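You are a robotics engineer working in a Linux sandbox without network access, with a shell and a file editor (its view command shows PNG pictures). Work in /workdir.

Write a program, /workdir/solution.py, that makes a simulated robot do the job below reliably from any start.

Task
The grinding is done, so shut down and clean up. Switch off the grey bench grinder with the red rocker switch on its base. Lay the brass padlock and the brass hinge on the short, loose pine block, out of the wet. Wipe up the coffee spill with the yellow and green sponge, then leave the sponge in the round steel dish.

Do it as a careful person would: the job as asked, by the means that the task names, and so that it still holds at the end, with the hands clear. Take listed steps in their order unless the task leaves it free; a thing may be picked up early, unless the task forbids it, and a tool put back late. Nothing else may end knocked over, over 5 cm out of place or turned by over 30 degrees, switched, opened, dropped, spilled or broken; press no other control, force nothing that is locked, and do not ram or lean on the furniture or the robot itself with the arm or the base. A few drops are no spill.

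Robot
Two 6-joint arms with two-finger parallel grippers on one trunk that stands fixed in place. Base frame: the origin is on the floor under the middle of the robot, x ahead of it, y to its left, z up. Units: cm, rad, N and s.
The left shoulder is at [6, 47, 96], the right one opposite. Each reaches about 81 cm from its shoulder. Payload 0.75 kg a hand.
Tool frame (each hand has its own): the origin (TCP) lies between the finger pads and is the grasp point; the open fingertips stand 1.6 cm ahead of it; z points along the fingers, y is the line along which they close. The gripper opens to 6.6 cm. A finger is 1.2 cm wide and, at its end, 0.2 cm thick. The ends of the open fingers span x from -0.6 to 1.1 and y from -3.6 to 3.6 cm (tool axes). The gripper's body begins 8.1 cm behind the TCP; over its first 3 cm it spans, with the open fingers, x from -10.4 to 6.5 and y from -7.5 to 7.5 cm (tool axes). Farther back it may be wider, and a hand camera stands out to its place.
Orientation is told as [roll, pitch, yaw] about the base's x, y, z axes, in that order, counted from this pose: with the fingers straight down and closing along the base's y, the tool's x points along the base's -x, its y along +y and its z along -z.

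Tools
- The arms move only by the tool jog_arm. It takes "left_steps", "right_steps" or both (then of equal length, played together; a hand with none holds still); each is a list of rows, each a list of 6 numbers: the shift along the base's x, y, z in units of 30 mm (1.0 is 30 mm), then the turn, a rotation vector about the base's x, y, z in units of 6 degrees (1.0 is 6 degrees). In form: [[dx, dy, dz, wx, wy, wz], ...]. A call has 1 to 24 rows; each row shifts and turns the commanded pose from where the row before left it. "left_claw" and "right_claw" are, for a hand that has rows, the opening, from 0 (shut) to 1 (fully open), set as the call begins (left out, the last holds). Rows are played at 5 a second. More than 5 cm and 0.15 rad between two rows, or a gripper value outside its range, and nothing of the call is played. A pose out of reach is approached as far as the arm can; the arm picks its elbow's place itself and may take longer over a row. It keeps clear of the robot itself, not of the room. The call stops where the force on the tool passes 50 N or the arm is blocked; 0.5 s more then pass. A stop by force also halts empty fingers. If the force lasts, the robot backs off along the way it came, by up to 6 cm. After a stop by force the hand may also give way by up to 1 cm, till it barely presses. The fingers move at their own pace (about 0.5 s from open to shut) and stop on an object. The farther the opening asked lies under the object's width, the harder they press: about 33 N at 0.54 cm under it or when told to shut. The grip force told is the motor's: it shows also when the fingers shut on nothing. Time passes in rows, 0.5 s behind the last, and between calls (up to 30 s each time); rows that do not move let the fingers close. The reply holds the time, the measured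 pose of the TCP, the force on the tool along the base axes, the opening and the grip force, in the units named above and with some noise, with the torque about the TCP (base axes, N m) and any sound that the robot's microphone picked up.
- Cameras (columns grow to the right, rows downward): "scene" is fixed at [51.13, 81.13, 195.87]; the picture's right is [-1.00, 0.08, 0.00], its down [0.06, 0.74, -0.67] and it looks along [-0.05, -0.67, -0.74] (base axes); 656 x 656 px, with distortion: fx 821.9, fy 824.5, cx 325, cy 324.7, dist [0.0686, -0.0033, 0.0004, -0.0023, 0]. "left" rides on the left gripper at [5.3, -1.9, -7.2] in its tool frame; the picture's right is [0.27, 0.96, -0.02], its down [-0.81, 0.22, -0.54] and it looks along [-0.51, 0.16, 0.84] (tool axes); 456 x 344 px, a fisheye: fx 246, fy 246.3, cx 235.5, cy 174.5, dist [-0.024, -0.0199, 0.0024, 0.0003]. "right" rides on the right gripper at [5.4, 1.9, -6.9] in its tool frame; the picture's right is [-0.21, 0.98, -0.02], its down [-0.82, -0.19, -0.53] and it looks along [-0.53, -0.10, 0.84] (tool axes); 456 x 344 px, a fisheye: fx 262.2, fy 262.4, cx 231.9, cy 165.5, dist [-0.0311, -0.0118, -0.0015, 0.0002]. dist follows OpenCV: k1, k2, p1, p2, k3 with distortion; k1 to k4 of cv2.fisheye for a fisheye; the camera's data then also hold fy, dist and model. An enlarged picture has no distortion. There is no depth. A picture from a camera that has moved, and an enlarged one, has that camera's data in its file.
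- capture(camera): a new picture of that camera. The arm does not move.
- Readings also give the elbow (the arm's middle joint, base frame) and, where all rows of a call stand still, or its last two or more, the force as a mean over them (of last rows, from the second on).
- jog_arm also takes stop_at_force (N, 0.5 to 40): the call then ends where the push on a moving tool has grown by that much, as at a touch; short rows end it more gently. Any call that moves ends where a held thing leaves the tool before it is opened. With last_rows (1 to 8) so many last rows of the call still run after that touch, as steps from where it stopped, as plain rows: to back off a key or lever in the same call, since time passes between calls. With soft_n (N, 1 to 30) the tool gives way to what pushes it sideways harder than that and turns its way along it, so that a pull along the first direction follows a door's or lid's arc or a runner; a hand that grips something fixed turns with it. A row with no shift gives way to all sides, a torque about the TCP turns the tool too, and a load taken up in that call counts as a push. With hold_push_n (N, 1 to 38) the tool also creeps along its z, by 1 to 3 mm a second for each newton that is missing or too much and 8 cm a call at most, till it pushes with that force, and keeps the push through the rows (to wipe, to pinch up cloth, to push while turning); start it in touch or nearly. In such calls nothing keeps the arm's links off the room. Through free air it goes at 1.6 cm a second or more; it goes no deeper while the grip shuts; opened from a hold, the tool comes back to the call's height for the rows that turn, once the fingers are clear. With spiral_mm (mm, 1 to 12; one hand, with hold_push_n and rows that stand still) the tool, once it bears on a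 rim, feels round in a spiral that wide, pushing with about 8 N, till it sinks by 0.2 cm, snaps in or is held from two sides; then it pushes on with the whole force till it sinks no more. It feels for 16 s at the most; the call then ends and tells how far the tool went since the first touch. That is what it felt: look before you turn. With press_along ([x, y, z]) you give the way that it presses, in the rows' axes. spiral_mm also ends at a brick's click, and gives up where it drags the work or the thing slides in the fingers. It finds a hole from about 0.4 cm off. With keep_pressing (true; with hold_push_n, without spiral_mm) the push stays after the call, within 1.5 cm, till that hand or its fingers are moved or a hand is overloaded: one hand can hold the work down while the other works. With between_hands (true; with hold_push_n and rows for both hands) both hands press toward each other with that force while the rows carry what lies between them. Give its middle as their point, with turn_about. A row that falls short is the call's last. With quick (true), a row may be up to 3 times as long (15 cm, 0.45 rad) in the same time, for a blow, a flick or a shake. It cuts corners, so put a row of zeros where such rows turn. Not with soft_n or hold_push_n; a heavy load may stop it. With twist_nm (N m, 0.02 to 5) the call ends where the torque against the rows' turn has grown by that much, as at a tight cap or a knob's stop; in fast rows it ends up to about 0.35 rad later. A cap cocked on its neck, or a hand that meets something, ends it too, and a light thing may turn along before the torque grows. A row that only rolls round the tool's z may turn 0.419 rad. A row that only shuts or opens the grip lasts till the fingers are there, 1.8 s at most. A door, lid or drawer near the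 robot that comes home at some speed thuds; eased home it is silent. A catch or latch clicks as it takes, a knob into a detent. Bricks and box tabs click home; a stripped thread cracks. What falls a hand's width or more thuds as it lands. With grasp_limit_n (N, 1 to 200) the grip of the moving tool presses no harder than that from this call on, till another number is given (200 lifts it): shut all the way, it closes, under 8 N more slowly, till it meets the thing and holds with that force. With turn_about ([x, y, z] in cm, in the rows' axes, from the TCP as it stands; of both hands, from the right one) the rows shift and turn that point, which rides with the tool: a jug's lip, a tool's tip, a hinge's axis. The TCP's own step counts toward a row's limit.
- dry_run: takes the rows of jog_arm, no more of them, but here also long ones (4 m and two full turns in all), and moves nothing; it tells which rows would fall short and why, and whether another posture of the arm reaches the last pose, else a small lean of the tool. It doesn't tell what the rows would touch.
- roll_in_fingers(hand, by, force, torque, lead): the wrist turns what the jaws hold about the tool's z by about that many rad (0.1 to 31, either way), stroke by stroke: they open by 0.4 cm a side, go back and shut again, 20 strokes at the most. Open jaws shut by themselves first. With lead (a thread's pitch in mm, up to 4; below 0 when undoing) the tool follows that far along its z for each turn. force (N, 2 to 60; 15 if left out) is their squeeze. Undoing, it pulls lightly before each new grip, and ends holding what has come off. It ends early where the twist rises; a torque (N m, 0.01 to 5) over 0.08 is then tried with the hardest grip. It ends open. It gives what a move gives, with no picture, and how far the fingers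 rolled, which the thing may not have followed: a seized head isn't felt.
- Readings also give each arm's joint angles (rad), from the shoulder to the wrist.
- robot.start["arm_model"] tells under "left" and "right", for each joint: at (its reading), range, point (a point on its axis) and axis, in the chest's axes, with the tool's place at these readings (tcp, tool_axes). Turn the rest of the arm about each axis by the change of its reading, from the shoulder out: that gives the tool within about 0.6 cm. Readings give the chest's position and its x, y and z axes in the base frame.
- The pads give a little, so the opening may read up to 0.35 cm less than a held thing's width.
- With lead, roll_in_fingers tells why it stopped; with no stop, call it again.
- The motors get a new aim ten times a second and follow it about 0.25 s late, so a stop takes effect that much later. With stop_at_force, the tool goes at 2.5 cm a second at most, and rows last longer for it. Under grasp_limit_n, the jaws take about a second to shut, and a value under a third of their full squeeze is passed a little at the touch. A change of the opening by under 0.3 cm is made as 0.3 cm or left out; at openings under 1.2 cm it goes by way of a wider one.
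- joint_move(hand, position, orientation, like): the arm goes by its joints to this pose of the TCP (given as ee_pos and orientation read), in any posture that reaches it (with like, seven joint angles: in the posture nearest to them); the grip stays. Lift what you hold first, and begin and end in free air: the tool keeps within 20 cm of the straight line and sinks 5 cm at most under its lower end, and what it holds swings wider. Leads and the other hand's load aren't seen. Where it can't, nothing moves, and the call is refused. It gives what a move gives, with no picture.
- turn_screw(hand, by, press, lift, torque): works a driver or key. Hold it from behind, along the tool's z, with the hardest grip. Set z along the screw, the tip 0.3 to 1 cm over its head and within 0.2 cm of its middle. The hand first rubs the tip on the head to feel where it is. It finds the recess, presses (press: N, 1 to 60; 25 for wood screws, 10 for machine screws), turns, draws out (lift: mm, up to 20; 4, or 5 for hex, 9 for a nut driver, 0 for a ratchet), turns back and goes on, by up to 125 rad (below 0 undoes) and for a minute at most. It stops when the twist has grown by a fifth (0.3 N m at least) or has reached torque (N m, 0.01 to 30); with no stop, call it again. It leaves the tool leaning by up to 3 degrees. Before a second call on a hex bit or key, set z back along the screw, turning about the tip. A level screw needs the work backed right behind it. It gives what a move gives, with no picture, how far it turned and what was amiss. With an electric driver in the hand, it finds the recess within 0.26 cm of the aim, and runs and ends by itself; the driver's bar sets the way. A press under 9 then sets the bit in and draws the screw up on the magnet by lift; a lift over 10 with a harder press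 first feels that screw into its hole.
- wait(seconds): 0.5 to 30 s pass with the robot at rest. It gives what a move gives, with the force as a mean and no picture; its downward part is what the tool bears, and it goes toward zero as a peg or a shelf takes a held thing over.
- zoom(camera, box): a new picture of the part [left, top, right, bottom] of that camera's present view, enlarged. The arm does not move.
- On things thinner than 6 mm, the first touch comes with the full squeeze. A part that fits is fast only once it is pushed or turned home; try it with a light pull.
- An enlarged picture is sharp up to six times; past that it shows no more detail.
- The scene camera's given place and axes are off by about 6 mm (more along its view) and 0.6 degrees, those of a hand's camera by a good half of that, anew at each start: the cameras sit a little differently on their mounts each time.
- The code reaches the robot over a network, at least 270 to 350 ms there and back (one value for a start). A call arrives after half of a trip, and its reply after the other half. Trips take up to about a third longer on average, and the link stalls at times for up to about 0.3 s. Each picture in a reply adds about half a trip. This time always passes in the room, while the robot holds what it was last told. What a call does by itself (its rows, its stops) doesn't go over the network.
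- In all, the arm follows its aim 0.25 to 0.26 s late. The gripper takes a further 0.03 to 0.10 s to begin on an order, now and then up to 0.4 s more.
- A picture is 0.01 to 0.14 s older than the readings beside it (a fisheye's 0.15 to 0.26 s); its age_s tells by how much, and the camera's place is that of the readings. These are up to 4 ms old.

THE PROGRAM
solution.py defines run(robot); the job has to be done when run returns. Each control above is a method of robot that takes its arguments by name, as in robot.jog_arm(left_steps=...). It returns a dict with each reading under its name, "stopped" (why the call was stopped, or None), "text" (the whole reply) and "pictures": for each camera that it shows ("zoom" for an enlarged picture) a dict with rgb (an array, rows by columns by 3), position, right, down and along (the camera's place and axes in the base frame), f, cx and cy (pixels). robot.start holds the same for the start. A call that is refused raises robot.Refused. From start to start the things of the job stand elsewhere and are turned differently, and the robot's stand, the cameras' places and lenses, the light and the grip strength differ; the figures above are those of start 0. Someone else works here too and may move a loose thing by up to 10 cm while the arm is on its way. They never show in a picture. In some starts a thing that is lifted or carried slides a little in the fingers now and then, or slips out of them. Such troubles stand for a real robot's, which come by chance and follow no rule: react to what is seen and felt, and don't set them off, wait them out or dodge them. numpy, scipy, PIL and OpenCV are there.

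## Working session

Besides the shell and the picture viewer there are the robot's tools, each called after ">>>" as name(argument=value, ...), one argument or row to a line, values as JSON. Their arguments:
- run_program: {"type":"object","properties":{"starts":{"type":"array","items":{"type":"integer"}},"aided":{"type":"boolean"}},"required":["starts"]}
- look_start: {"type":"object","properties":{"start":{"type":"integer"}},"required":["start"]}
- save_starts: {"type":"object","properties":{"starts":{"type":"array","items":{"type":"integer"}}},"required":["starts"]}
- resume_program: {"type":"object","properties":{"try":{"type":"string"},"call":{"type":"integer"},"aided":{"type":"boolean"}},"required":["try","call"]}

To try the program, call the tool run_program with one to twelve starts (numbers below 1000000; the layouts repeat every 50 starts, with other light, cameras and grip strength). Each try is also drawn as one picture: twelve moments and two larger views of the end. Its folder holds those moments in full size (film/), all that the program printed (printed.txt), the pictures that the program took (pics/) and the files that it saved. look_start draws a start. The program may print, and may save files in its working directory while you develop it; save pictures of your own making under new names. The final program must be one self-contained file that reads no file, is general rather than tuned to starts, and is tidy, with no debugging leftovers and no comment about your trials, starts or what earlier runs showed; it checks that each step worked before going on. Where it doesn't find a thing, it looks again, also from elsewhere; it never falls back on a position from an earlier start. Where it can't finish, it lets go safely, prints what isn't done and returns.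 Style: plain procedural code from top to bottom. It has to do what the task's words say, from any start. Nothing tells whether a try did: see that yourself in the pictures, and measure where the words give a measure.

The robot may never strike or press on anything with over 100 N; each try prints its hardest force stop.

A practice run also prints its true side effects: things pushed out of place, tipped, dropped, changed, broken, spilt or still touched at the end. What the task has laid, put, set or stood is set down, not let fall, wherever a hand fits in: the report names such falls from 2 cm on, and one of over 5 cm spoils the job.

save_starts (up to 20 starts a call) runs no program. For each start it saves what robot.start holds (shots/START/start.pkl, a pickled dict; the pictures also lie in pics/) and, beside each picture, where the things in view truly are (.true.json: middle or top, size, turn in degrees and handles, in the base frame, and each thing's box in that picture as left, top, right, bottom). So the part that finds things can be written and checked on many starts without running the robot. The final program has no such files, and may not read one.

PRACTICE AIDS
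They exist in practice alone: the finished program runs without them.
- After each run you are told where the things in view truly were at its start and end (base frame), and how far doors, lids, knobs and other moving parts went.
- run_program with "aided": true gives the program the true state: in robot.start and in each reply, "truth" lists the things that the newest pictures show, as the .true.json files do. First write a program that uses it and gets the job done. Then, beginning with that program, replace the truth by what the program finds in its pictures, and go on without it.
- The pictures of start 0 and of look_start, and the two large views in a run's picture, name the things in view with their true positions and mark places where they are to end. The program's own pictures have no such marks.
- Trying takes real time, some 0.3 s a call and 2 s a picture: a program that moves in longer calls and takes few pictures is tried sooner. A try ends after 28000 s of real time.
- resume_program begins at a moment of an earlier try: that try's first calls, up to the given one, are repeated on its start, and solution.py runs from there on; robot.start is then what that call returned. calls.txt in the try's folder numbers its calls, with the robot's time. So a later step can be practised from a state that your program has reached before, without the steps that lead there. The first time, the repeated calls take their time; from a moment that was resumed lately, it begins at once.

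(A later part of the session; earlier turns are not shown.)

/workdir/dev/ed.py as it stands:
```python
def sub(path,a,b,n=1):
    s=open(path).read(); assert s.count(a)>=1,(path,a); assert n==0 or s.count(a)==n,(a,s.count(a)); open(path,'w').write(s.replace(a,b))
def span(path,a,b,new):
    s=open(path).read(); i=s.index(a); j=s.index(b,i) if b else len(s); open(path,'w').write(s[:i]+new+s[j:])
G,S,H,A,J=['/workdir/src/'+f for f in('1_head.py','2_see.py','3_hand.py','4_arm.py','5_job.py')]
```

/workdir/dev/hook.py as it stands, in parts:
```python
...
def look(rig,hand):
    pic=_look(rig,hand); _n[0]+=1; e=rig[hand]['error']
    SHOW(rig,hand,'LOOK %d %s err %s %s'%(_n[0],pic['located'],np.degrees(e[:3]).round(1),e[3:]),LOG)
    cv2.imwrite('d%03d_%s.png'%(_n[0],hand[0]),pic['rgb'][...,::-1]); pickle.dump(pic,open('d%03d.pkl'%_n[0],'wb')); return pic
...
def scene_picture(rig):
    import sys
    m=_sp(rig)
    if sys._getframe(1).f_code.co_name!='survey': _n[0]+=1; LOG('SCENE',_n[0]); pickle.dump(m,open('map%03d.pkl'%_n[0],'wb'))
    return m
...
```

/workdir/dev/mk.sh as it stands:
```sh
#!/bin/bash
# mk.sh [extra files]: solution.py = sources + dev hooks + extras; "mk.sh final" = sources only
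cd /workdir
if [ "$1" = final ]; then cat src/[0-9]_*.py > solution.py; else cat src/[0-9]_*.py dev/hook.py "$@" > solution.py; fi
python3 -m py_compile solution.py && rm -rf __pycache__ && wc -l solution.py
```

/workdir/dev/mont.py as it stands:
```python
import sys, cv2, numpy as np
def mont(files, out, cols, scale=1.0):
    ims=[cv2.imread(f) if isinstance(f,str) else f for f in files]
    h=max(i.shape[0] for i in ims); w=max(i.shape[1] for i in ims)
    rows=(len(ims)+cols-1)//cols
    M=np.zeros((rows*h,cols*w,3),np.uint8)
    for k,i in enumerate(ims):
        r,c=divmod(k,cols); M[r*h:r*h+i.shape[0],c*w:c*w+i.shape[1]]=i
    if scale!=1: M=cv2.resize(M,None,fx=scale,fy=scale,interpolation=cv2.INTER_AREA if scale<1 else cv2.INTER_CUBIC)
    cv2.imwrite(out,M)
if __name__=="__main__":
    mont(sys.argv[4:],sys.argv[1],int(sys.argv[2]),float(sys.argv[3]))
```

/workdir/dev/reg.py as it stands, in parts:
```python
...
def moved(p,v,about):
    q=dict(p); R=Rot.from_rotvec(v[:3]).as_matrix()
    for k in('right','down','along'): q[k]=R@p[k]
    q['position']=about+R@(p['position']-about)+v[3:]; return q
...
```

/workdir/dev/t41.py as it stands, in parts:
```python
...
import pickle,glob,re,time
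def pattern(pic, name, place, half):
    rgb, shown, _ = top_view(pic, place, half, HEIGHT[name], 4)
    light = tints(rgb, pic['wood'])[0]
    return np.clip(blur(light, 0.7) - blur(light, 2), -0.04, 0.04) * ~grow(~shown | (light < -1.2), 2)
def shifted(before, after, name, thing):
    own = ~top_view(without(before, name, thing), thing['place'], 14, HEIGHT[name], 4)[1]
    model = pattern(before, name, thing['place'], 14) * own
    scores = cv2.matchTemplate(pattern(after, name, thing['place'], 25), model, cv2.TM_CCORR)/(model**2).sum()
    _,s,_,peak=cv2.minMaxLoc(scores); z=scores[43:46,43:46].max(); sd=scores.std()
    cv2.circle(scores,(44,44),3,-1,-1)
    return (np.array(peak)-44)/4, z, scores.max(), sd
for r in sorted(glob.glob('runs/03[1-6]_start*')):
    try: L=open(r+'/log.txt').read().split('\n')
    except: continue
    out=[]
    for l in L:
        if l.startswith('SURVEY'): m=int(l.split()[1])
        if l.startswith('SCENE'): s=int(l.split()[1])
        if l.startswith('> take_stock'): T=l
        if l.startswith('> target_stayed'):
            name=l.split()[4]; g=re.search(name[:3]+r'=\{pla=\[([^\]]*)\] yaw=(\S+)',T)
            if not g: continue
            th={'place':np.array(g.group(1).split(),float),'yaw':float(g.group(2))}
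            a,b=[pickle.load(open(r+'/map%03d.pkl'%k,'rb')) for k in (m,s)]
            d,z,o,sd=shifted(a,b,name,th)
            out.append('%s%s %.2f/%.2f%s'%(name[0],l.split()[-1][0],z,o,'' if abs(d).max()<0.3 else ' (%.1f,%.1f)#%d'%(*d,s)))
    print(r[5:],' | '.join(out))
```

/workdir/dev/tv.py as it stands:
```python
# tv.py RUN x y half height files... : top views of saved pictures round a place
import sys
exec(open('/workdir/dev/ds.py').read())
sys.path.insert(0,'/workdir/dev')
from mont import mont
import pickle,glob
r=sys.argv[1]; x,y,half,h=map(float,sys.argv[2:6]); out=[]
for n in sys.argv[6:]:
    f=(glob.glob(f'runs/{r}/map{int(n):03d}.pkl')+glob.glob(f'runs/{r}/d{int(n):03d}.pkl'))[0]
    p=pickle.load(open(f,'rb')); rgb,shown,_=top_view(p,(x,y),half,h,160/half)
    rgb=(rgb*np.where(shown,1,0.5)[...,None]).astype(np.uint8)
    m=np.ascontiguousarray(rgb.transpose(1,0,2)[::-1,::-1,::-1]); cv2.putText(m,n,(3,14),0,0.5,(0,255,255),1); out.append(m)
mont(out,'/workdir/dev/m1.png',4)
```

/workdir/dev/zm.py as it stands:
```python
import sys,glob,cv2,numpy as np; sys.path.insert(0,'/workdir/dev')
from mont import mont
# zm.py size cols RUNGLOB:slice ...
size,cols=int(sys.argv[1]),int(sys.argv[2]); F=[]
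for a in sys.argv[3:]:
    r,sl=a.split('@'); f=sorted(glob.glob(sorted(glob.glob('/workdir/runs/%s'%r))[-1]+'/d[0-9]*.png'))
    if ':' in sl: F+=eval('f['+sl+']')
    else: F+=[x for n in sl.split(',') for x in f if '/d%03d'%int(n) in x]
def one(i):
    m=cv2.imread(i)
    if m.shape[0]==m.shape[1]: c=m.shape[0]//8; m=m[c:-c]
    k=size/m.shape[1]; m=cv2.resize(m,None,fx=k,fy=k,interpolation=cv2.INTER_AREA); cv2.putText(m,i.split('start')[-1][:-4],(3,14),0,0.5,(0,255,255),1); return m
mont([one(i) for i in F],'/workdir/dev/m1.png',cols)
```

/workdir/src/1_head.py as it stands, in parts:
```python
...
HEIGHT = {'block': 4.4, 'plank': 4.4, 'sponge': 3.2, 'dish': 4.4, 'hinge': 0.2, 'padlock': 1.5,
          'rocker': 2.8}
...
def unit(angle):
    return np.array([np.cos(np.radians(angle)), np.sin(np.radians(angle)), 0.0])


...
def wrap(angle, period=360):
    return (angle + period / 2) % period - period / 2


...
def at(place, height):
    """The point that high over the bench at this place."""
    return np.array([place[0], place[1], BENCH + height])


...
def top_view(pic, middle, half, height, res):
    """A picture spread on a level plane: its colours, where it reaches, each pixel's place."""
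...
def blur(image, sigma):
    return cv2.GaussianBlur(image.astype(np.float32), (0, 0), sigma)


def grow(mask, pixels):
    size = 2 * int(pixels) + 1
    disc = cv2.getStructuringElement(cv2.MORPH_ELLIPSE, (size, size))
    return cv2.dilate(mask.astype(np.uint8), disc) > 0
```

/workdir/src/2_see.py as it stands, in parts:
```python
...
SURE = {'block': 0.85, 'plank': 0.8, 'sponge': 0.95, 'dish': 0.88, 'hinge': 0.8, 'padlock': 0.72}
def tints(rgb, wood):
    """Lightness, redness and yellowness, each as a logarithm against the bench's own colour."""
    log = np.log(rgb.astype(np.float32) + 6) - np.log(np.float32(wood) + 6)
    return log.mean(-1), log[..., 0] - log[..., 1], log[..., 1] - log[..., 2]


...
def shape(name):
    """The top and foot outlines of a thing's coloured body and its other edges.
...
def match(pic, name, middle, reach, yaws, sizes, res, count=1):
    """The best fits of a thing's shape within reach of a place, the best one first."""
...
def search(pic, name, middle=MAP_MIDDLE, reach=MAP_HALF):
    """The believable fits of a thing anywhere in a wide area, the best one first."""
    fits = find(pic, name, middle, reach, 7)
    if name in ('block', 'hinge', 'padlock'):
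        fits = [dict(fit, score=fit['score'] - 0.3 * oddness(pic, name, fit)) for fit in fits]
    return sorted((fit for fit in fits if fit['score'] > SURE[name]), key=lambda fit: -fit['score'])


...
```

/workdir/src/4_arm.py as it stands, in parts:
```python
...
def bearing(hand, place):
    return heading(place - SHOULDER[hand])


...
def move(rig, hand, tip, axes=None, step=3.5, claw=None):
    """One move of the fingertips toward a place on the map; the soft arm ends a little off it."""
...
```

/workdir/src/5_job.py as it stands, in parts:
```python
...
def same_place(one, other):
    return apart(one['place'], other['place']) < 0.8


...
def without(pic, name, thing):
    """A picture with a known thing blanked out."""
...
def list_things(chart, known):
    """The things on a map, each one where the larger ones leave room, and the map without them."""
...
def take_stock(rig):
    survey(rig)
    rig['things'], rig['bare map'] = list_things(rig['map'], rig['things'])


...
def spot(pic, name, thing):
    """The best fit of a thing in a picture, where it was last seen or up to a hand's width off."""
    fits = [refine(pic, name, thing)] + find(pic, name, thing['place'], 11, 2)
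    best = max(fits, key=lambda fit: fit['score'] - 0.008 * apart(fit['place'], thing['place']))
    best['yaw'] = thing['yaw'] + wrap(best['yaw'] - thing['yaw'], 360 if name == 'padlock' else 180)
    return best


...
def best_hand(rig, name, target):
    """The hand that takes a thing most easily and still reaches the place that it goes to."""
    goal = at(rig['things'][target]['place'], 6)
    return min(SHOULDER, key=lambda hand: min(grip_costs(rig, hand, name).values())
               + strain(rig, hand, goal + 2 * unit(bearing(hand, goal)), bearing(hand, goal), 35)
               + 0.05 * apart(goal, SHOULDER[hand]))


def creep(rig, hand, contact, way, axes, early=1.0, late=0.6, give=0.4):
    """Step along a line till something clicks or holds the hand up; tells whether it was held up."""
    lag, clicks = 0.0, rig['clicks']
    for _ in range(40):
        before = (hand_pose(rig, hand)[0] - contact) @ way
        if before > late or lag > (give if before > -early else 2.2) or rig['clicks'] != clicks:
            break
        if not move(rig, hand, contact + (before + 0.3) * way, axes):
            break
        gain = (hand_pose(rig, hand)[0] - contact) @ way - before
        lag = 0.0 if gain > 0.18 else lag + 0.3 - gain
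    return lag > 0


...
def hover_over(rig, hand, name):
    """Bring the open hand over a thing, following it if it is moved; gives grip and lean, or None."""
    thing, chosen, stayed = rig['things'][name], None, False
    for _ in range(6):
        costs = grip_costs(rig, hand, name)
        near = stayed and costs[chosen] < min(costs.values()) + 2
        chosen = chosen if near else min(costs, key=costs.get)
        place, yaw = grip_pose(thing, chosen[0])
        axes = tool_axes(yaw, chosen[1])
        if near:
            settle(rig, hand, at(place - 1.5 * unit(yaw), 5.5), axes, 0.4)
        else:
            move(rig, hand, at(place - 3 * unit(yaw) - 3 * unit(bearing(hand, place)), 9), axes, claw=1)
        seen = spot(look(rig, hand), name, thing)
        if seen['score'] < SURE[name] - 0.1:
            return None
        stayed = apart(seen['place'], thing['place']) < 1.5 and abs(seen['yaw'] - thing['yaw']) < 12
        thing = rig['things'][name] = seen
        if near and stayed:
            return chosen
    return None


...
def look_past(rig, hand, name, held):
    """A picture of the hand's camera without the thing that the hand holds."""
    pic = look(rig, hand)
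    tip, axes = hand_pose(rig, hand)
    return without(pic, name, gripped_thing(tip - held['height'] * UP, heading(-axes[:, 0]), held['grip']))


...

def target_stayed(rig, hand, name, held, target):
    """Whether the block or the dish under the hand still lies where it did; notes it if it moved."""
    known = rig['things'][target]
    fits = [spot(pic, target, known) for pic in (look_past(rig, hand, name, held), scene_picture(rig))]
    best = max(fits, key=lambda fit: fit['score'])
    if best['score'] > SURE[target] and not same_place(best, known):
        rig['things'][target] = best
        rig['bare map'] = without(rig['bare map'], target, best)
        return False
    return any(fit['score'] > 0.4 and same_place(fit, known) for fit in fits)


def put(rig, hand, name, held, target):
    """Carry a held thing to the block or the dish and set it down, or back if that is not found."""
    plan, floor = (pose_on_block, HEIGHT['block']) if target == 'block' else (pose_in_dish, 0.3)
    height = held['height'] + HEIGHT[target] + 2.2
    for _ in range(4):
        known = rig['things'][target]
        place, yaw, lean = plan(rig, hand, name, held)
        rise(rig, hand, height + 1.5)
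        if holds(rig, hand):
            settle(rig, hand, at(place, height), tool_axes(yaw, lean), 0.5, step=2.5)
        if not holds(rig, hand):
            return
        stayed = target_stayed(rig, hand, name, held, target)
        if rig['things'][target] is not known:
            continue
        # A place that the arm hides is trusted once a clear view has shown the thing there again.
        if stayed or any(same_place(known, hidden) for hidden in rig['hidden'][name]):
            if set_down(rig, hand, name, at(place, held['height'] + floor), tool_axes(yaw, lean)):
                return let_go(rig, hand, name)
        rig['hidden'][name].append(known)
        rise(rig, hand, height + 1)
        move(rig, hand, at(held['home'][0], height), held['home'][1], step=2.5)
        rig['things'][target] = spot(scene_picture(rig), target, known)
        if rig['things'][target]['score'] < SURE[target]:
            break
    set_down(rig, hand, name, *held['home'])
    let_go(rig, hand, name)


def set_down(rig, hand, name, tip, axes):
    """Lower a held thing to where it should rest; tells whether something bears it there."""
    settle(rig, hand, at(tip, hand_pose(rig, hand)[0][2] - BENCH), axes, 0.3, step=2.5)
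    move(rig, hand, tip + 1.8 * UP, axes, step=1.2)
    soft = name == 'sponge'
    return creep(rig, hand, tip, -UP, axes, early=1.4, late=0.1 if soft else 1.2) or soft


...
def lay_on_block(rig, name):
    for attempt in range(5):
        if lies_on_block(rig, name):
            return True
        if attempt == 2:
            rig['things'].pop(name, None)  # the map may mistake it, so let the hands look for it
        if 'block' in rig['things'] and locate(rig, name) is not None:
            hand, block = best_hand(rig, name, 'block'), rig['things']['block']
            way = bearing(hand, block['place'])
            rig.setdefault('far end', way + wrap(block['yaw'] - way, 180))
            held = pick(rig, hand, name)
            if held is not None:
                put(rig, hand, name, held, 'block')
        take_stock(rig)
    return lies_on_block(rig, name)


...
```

```bash
cd /workdir && cat > /tmp/e.py <<'E'
exec(open('dev/ed.py').read())
span(J,'def target_stayed','def put(','''def pattern(pic, name, place, half):
    """The fine detail in a top view round a place, without the dark arms."""
    rgb, shown, _ = top_view(pic, place, half, HEIGHT[name], 4)
    light = tints(rgb, pic['wood'])[0]
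    return np.clip(blur(light, 0.7) - blur(light, 2), -0.04, 0.04) * ~grow(~shown | (light < -1.2), 2)


def followed(rig, scene, name):
    """A thing of the map at the place where a later scene picture shows its pattern, or None."""
    thing = rig['charted'].get(name)
    if thing is None:
        return None
    own = ~top_view(without(rig['map'], name, thing), thing['place'], 14, HEIGHT[name], 4)[1]
    model = pattern(rig['map'], name, thing['place'], 14) * own
    scores = cv2.matchTemplate(pattern(scene, name, thing['place'], 25), model, cv2.TM_CCORR)
    _, best, _, peak = cv2.minMaxLoc(scores)
    cv2.circle(scores, peak, 3, -1, -1)
    if best < max(0.2 * (model ** 2).sum(), 1.4 * scores.max()):
        return None
    return dict(thing, place=thing['place'] + np.r_[np.array(peak) / 4 - 11, 0])


def target_stayed(rig, hand, name, held, target):
    """Whether the block or the dish under the hand still lies where it did; notes it if it moved."""
    known = rig['things'][target]
    close, scene = look_past(rig, hand, name, held), scene_picture(rig)
    seen = followed(rig, scene, target)
    if seen is None:
        fits = [spot(pic, target, known) for pic in (close, scene)]
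        seen = max(fits, key=lambda fit: fit['score'])
        if seen['score'] < SURE[target]:
            return any(fit['score'] > 0.4 and same_place(fit, known) for fit in fits)
    if not same_place(seen, known):
        rig['things'][target] = seen
        rig['bare map'] = without(rig['bare map'], target, seen)
    return same_place(seen, known)


''')
sub(J,"""    rig['things'], rig['bare map'] = list_things(rig['map'], rig['things'])
""","""    rig['charted'], rig['bare map'] = list_things(rig['map'], rig['things'])
    rig['things'] = dict(rig['charted'])
""")
sub(J,"""            hand, block = best_hand(rig, name, 'block'), rig['things']['block']
            way = bearing(hand, block['place'])
            rig.setdefault('far end', way + wrap(block['yaw'] - way, 180))
""","""            hand = best_hand(rig, name, 'block')
""")
E
python3 /tmp/e.py; grep -n "far end" src/*.py; awk '/lies_on_block hinge/{c++} c==1' runs/036_start7/log.txt | cut -c1-140 | head -24; echo; awk '/lies_on_block padlock/{c++} c==1||c==2' runs/036_start10/log.txt | cut -c1-140 | grep -v "^  creep\[.*gap 5.9" | head -64
```

```text
> lies_on_block hinge -> False
  hover_over[30] t126 l [23.71 32.24  9.69] r23.1 ylS [97.6 26.5  1.2] W35.4 F [-6.  8. -3.] gap 6.55 0.1 
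LOOK 15 True err [-0.7 -3.1  0.6] [ 0.56 -1.38 -0.26] t126 l [24.38 32.74  9.25] r23.3 ylS [98.8 27.3 -1.4] W35.4 F [-6.  8. -3.] gap 6.55 0
> spot hinge -> {pla=[25.8 33.9 86. ] yaw=97.30 siz=0.96 sco=0.55}
> hover_over left hinge -> None
> pick left hinge -> None
  rise[3] t128 l [24.42 32.85 10.73] r23.2 ylS [98.8 27.7 -1.3] W36.3 F [ 2. -3. -9.] gap 6.55 0.0 
  park[32] t136 l [ 9.06 21.01 22.84] r26.2 ylS [-82.7  -2.2  -0.4] W43.4 F [-1. 10. -9.] gap 6.55 0.1 
SURVEY 16
> take_stock -> {spo={pla=[ 33.  -24.2  86. ] yaw=112.70 siz=1.00 sco=1.66} dis={pla=[ 56.9 -15.4  86. ] yaw=0 siz=1.00 sco=1.43} blo={pla=[

> lies_on_block padlock -> False
  hover_over[15] t94 l [41.15 29.01  9.06] r39.5 ylS [-47.6  30.3  -0.6] W34.7 F [ 2. -2.  6.] gap 6.6 0.0 
LOOK 10 True err [ 4.5 -0.9 -4.7] [-0.22  0.47 -0.79] t94 l [40.92 29.49  8.28] r39.1 ylS [-52.3  27.5   3. ] W34.7 F [ 2. -2.  6.] gap 6.6 
> spot padlock -> {pla=[46.  25.4 86. ] yaw=312.70 siz=0.96 sco=0.70}
  hover_over[4] t96 l [44.94 26.51  5.09] r44.0 ylS [-47.2  29.9  -0. ] W36.8 F [-12.   5.   0.] gap 6.6 0.0 
LOOK 11 True err [ 4.2 -0.9 -5.1] [-0.32  0.24 -0.76] t96 l [44.85 26.28  5.12] r44.0 ylS [-47.6  30.   -0.3] W36.8 F [-12.   5.   0.] gap 6
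> spot padlock -> {pla=[38.3 22.4 86. ] yaw=184.70 siz=0.94 sco=0.67}
  hover_over[11] t101 l [33.43 24.1   8.97] r35.7 ylS [ 4.7 30.6  1.8] W35.2 F [  2.   1. -10.] gap 6.6 0.0 
LOOK 12 True err [ 4.2 -2.5 -3.4] [0.59 0.59 0.27] t101 l [34.35 24.45  9.99] r36.2 ylS [ 6.5 32.3  1.5] W35.2 F [  2.   1. -10.] gap 6.6 0.
> spot padlock -> {pla=[37.1 21.1 86. ] yaw=184.70 siz=1.00 sco=0.51}
> hover_over left padlock -> None
> pick left padlock -> None
  rise[2] t104 l [34.28 24.45 11.03] r36.2 ylS [ 6.6 32.5  1.4] W35.7 F [  2.   0. -11.] gap 6.6 0.1 
  park[18] t108 l [ 8.97 20.87 23.11] r26.3 ylS [-82.4  -0.8  -1.7] W43.0 F [-2. 10. -9.] gap 6.6 0.0 
SURVEY 13
> take_stock -> {spo={pla=[ 60.8 -33.5  86. ] yaw=86.00 siz=1.02 sco=1.65} dis={pla=[ 64.9 -14.4  86. ] yaw=0 siz=1.02 sco=1.39} pla={pla=[5
> lies_on_block padlock -> False
  hover_over[15] t121 l [42.49 23.65  8.56] r43.3 ylS [-49.3  29.9  -0.5] W37.0 F [ 2. -2.  7.] gap 6.6 0.0 
LOOK 14 True err [ 4.4 -1.4 -4.6] [-0.3   0.42 -0.82] t121 l [41.6  23.48  7.47] r42.7 ylS [-50.4  28.9  -1.2] W37.0 F [ 2. -2.  7.] gap 6.6
> spot padlock -> {pla=[47.  19.8 86. ] yaw=311.40 siz=0.94 sco=0.73}
  hover_over[4] t124 l [45.83 20.96  5.29] r47.6 ylS [-48.2  29.5  -0.4] W40.3 F [-11.   8.   1.] gap 6.6 0.0 
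LOOK 15 True err [ 4.5 -1.3 -4.6] [-0.43  0.41 -0.61] t124 l [45.7  20.95  5.49] r47.5 ylS [-48.2  29.4  -0.4] W40.3 F [-11.   8.   1.] gap 
> spot padlock -> {pla=[47.  19.8 86. ] yaw=312.70 siz=0.96 sco=0.72}
> hover_over left padlock -> ((0,0),30)
  grip_brass[3] t127 l [45.81 20.91  5.54] r47.6 ylS [-48.2  29.7  -0.3] W40.2 F [-9.  7.  2.] gap 5.9 0.1 
  grip_brass[4] t129 l [46.72 19.76  2.43] r49.0 ylS [-47.4  29.9  -0.1] W40.4 F [-12.   8.   2.] gap 5.9 0.1 
  grip_brass[2] t130 l [47.04 19.72  2.53] r49.3 ylS [-47.4  30.2   0.1] W40.6 F [-14.   6.  -2.] gap 5.9 0.0 
LOOK 16 True err [ 4.2 -1.2 -5.2] [-0.49  0.31 -0.59] t130 l [46.98 19.62  2.55] r49.3 ylS [-48.   30.3  -0.2] W40.6 F [-14.   6.  -2.] gap 
  creep[3] t140 l [46.99 19.88  0.53] r49.2 ylS [-47.3  30.4   0. ] W39.9 F [ 4. -1.  9.] gap 5.87 0.0 
> creep ended [0.06 0.06 0.26] clicks 1
  grip_brass[3] t143 l [47.1  19.92  0.5 ] r49.2 ylS [-47.3  30.5   0.3] W39.9 F [ 2. -1.  7.] gap 3.89 32.9 
> pick left padlock -> {gri=(0,0) lea=30 hei=0.50 hom=([47.1 19.9 86.5],arr3)}
> pose_on_block left padlock -> ([38.2  1.9 86. ],8.70,30)
  rise[7] t145 l [47.19 19.93  7.85] r49.3 ylS [-46.6  29.3  -0.1] W42.8 F [ -0.   1. -12.] gap 3.89 33.0 
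  put[11] t148 l [38.09  1.63  7.  ] r55.6 ylS [ 8.3 31.5  1.9] W55.0 F [-10.  23.  -6.] gap 3.89 33.4 
LOOK 18 False err [ 4.2 -1.2 -5.2] [-0.49  0.31 -0.59] t148 l [38.09  1.63  7.  ] r55.6 ylS [ 8.3 31.5  1.9] W55.0 F [-10.  23.  -6.] gap 3.
SCENE 19
> spot block -> {pla=[37.5  5.8 86. ] yaw=96.70 siz=0.94 sco=0.64}
> spot block -> {pla=[38.2  6.1 86. ] yaw=98.70 siz=1.00 sco=1.09}
> target_stayed left padlock block -> True
  set_down[3] t154 l [38.23  1.94  6.66] r55.4 ylS [ 8.9 29.7  0.3] W54.5 F [ 12. -26.   0.] gap 3.89 32.3 
  set_down[2] t155 l [38.32  1.94  6.73] r55.5 ylS [ 8.8 30.1  0.3] W54.5 F [ 12. -26.  -0.] gap 3.89 33.6 
  creep[2] t156 l [38.24  1.94  6.41] r55.4 ylS [ 8.9 30.  -0. ] W54.3 F [ 13. -26.  -0.] gap 3.89 32.8 
  creep[3] t158 l [38.2   1.88  5.98] r55.4 ylS [ 8.6 29.9 -0.1] W54.1 F [ 3. -5.  3.] gap 3.89 33.2 
  creep[2] t159 l [38.18  1.83  5.9 ] r55.5 ylS [ 8.5 29.9 -0.3] W54.1 F [ 4. -6.  5.] gap 3.89 32.8 
  creep[2] t160 l [38.26  1.91  5.81] r55.4 ylS [ 8.5 30.2 -0.2] W54.0 F [-1.  4.  2.] gap 3.89 32.8 
> creep ended [0.03 0.03 0.91] clicks 1
> set_down left padlock -> True
  let_go[3] t162 l [38.28  1.91  5.81] r55.5 ylS [ 8.7 30.3 -0.2] W54.0 F [-2.  2.  3.] gap 5.7 0.1 
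  let_go[6] t165 l [38.34  1.57  9.38] r55.8 ylS [ 8.  30.  -0.3] W55.3 F [ -2.   3. -10.] gap 5.7 0.1 
  rise[2] t166 l [38.41  1.63 11.13] r55.8 ylS [ 8.4 30.2 -0.4] W56.0 F [-1.  2. -9.] gap 5.7 0.2 
> put left padlock block -> None
  park[17] t171 l [ 8.85 20.86 23.64] r26.3 ylS [-82.3  -0.8  -1.8] W44.0 F [  3. -12.   7.] gap 5.7 0.0 
SURVEY 22
> take_stock -> {spo={pla=[ 60.8 -33.5  86. ] yaw=86.00 siz=1.02 sco=1.65} dis={pla=[ 64.9 -14.4  86. ] yaw=0 siz=1.02 sco=1.39} pla={pla=[5
```

```bash
cd /workdir && python3 dev/zm.py 340 4 '036_start7@15' '036_start10@10,11,12,15,16,17,18,20,21' ; cp dev/m1.png dev/m2.png; python3 dev/tv.py 036_start10 42 14 20 1 1 9 13 22; python3 -c "
import cv2,numpy as np
a=cv2.imread('dev/m2.png');b=cv2.imread('dev/m1.png');b=cv2.copyMakeBorder(b,0,0,0,a.shape[1]-b.shape[1],0);cv2.imwrite('dev/m1.png',np.vstack([a,b]))"; grep -E "spot hinge" runs/036_start7/log.txt
```

```text
> spot hinge -> {pla=[25.8 33.9 86. ] yaw=97.30 siz=0.96 sco=0.55}
> spot hinge -> {pla=[25.8 33.9 86. ] yaw=97.30 siz=0.96 sco=0.61}
> spot hinge -> {pla=[25.9 33.9 86. ] yaw=98.70 siz=0.96 sco=0.78}
> spot hinge -> {pla=[26.  33.8 86. ] yaw=98.70 siz=0.96 sco=0.88}
```

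View /workdir/dev/m1.png

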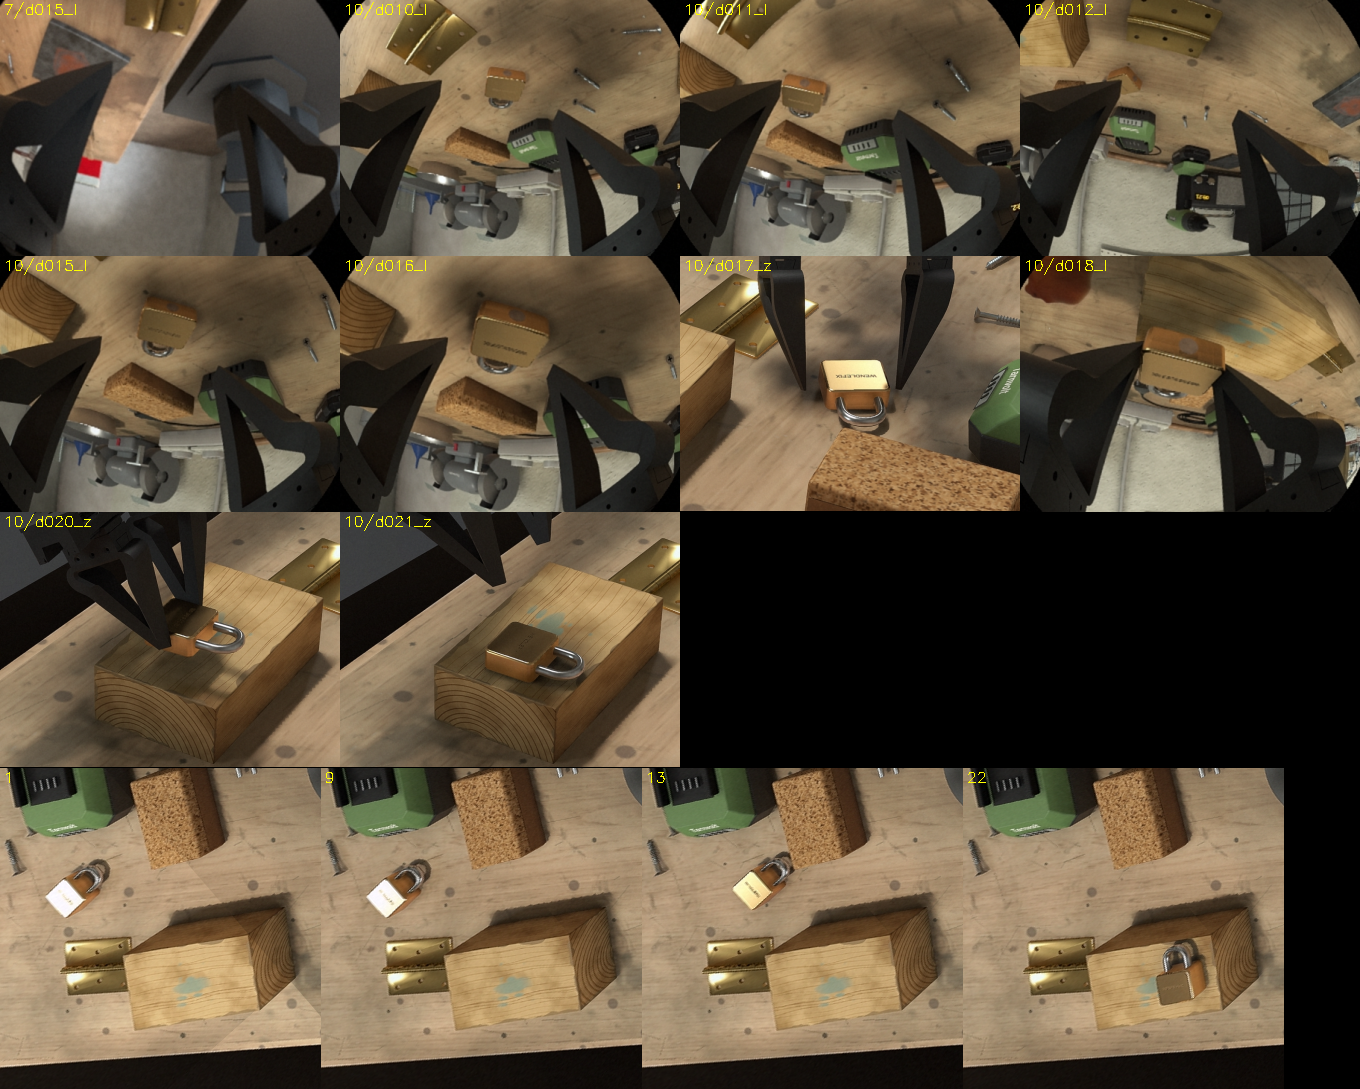

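```bash
cd /workdir && cat > dev/t42.py <<'E'
import glob,re,sys,numpy as np
for r in sorted(glob.glob('runs/%s_start*'%sys.argv[1])):
    try: L=open(r+'/log.txt').read().split('\n')
    except: continue
    seq=[];loc=''
    for i,l in enumerate(L):
        m=re.match(r'  (\w+)\[\d+\] t\d+ \w \[([^\]]*)\].* F \[([^\]]*)\]',l)
        if l.startswith('LOOK'): loc=l.split()[2][0]
        if m:
            z=float(m.group(2).split()[2]); F=np.array(m.group(3).split(),float)
            seq=seq+[(z,F)] if m.group(1)=='creep' else [(z,F)]
        if l.startswith('> set_down') and 'sponge' not in l:
            print(r[5:].replace('start',''),l.split()[3][0],loc,'end',L[i-1].split('[')[1].split(']')[0].split()[2],' '.join('%d/%d'%(round(100*(a[0]-b[0])),b[1][2]) for a,b in zip(seq[:-1],seq[1:])))
E
python3 dev/t42.py '03[4-6]'
```

```text
034_15 p T end 0.35 24/3 14/5 15/2 18/-3 44/5 17/9 0/6
034_15 h T end 0.33 40/-1 -4/-2 3/-2 67/1 28/5 7/4 6/7
034_21 p T end 0.09 24/-4 -6/-2 6/6 75/5 14/-4 73/0 27/-1 -19/-4
034_21 h T end 0.03 21/5 22/6 27/6 41/4 39/2 8/8 1/11
034_28 p T end 0.17 29/-3 41/5 32/6 31/4 22/6 25/7 12/8 -4/16
034_28 h T end 0.1 23/6 37/7 41/5 21/6 29/7 26/7 10/15 1/23
034_35 p F end 1.33 45/4 -35/-2 16/-1
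034_35 h T end 1.14 40/2 -3/-1 12/-4
034_68 p F end 0.04 33/-2 -1/-2 31/-5 51/2 27/2 25/4 13/4 6/12
034_68 h F end 0.22 18/-1 37/1 15/-2 37/5 29/5 26/5 7/10 0/9
034_83 p T end 0.12 30/6 40/5 16/5 27/6 32/6 33/6 21/9 1/1 -1/2
034_83 h T end 0.03 18/6 33/6 25/6 35/-2 23/6 27/7 3/7 1/10
035_15 p T end 0.26 20/4 29/5 36/4 35/4 17/4 23/3 -1/10 1/11
035_15 h T end 0.24 26/4 11/5 -15/1 39/-2 49/6 33/7 6/8 2/0
035_18 p T end 0.22 54/4 14/3 38/2 18/5 49/4 15/2 2/6
035_18 h T end 0.1 27/-1 22/4 16/-2 44/5 13/-2 47/6 4/9 -4/11
035_54 p F end 0.12 60/-2 84/-4 -54/-3 7/-2 48/-5 39/4 27/6 22/10 2/9 3/6
035_54 h T end 0.05 3/3 30/1 27/3 -1/0 49/6 48/0 7/4 1/-2
035_6 p T end -0.11 2/-2 -9/0 46/-4 39/5 40/5 23/4 28/5 38/6 0/4 -2/7
035_6 h T end 0.11 53/2 49/0 23/0 26/13 -1/-2 -7/-4
035_83 p F end -0.54 23/2 17/2 25/4 34/3 26/6 35/6 26/6 35/3 25/6 2/5 1/11
035_83 h T end 0.01 31/6 26/5 32/6 17/-1 20/0 41/8 12/8 2/10
035_85 p T end 1. -73/-1 5/0 34/0 69/5 1/9 0/10
035_85 h T end 0.1 68/0 38/1 21/5 19/5 23/2 35/3 1/2 4/14
036_10 p F end 0.91 32/0 43/3 8/5 9/2
036_10 h T end 0.1 46/2 -20/-2 23/5 38/2 43/6 13/6 33/5 1/5 -1/8
036_11 p T end 0.01 13/-1 52/1 43/2 14/5 37/1 5/5 2/13
036_11 h T end -0.13 49/4 14/6 37/5 30/4 28/6 20/6 17/6 6/9 1/8
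036_12 p T end -0.04 22/5 33/5 30/6 23/4 42/4 22/5 11/-2 2/10
036_12 h T end -0.16 10/3 20/6 24/6 34/5 45/6 25/5 28/5 1/7 1/7
036_3 p T end 0.13 23/0 31/0 -8/-5 18/0 40/-4 17/2 -2/3
036_3 h T end -0.97 31/-2 31/6 32/4 20/5 44/3 24/6 32/4 26/-1 32/5 23/7 11/10 0/12
036_3 h F end 0.02 33/-1 49/4 23/5 27/6 29/5 23/5 23/6 3/10 0/14
036_3 h F end 0.58 42/1 -21/-2 27/5 40/4 19/6 7/7 2/12
036_5 p T end -0.08 27/6 32/6 27/5 34/5 26/6 27/4 3/8 0/9
036_5 h F end -0.15 44/5 22/0 36/4 26/5 41/6 8/8 18/8 1/6
036_7 p F end 0.33 35/-1 -3/2 -7/-2 31/2 40/4 28/4 19/10 2/8 1/10
036_7 h F end 0.03 17/4 -14/-1 52/5 25/4 29/6 43/2 11/7 9/9
036_8 p T end 0.73 18/-1 43/-2 -5/0 6/1
036_8 h T end 0.16 25/-1 18/5 25/5 7/-4 34/6 -2/0 3/0
036_9 p F end 0.42 23/4 -11/-3 49/3 19/4 29/3 22/9 2/12 4/7
036_9 h T end 0.11 17/6 24/5 20/5 24/4 26/5 22/7 12/9 2/8
```

```bash
cd /workdir && cat > dev/t43.py <<'E'
import glob,re,sys,numpy as np
for r in sorted(glob.glob('runs/%s_start*'%sys.argv[1])):
    try: L=open(r+'/log.txt').read().split('\n')
    except: continue
    o=[]
    for i,l in enumerate(L):
        if l.startswith('> pick') and 'sponge' not in l and 'None' not in l:
            j=next(k for k in range(i,len(L)) if L[k].startswith('> put'))
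            lost=[x.split('[')[0].strip() for x in L[i:j] if 'left the' in x and x.startswith('  ')]
            g=[re.search(r'gap (\S+) (\S+)',x).groups() for x in L[i-1:j] if x.startswith('  ')]
            o.append('%s h%s gap%s/%s%s'%(l.split()[3][0],re.search(r'hei=(\S+)',l).group(1),g[0][0],g[0][1][:2],' LOST %s %s'%(lost[0],g[1:3]) if lost else ''))
    print(r[5:].replace('start',''),' | '.join(o))
E
python3 dev/t43.py '03[1-6]'
```

```text
031_1 p h0.35 gap3.71/27 | h h0.51 gap0.54/27
031_2 p h0.43 gap4.07/32 | h h0.71 gap0.55/32
031_25 p h0.32 gap4.23/33 | h h0.65 gap0.59/32
031_30 p h0.47 gap3.94/33 | h h0.57 gap0.54/33
031_35 p h1.05 gap3.97/28 | p h1.14 gap3.97/28
031_4 p h0.47 gap3.77/32 | h h0.60 gap0.53/33
034_15 p h0.58 gap4.16/32 | h h0.87 gap0.53/32
034_21 p h0.55 gap3.69/32 | h h0.65 gap0.57/32 LOST rise [('0.0', '25.4'), ('0.0', '25.6')] | h h0.55 gap0.57/33
034_28 p h0.77 gap4.06/30 | h h0.90 gap0.48/30
034_35 p h0.58 gap3.97/28 | h h0.91 gap0.52/28
034_68 p h0.53 gap4.15/33 | h h0.66 gap0.54/33
034_83 p h0.60 gap3.82/27 | h h0.51 gap0.58/27
035_15 p h0.60 gap4.16/33 | h h0.88 gap0.53/33
035_18 p h0.55 gap4.12/26 | h h0.96 gap0.56/26
035_54 p h0.62 gap3.77/33 LOST rise [('0.0', '25.7'), ('0.0', '25.8')] | p h0.59 gap3.77/32 | h h0.76 gap0.52/33
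035_6 p h0.57 gap3.92/29 LOST rise [('0.0', '21.9'), ('0.0', '22.3')] | p h0.60 gap3.92/28 LOST rise [('0.0', '20.0'), ('0.0', '20.0')] | p h0.61 gap3.92/28 | h h0.70 gap0.59/28
035_83 p h0.62 gap3.82/28 | h h0.55 gap0.58/28
035_85 p h0.37 gap3.95/33 | h h0.64 gap0.53/32
036_10 p h0.50 gap3.89/32 | h h0.85 gap0.62/32
036_11 p h0.42 gap3.85/24 | h h0.71 gap0.63/24
036_12 p h0.64 gap3.96/32 | h h0.67 gap0.58/33
036_3 p h0.38 gap4.09/29 | h h0.44 gap0.66/28 | h h0.49 gap0.63/28 | h h0.47 gap0.66/29
036_5 p h0.36 gap3.72/29 | h h0.49 gap0.55/30
036_7 p h0.51 gap4.06/25 | h h0.58 gap0.62/26
036_8 p h0.51 gap3.77/31 | h h0.65 gap0.54/30
036_9 p h0.49 gap4.2/32 | h h0.63 gap0.59/32
```

```bash
cd /workdir && cat > /tmp/e.py <<'E'
exec(open('dev/ed.py').read())
sub(J,'early=1.0, late=0.6, give=0.4):\n    """Step along a line till something clicks or holds the hand up; tells whether it was held up."""',
 '''early=0.45, late=0.6, give=0.4):
    """Step along a line till something clicks or holds the hand up; tells whether it was held up.

    Friction stalls the joints for a few steps too, so an early stall has to last longer to count.
    """''')
sub(J,'else 2.2)','else 1.7)')
sub(J,"early=1.4, late=0.1 if soft else 1.2)","late=0.1 if soft else 1.2)")
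sub(J,"""            move(rig, hand, at(place - 3 * unit(yaw) - 3 * unit(bearing(hand, place)), 9), axes, claw=1)
        seen = spot(look(rig, hand), name, thing)
""","""            move(rig, hand, at(place - 5 * unit(yaw) - 1.5 * unit(bearing(hand, place)), 9), axes, claw=1)
        pic = look(rig, hand)
        for other in {'padlock', 'hinge'} & set(rig['things']) - {name}:
            pic = without(pic, other, rig['things'][other])
        seen = spot(pic, name, thing)
""")
E
python3 /tmp/e.py; dev/mk.sh
```

```text
1531 solution.py
```

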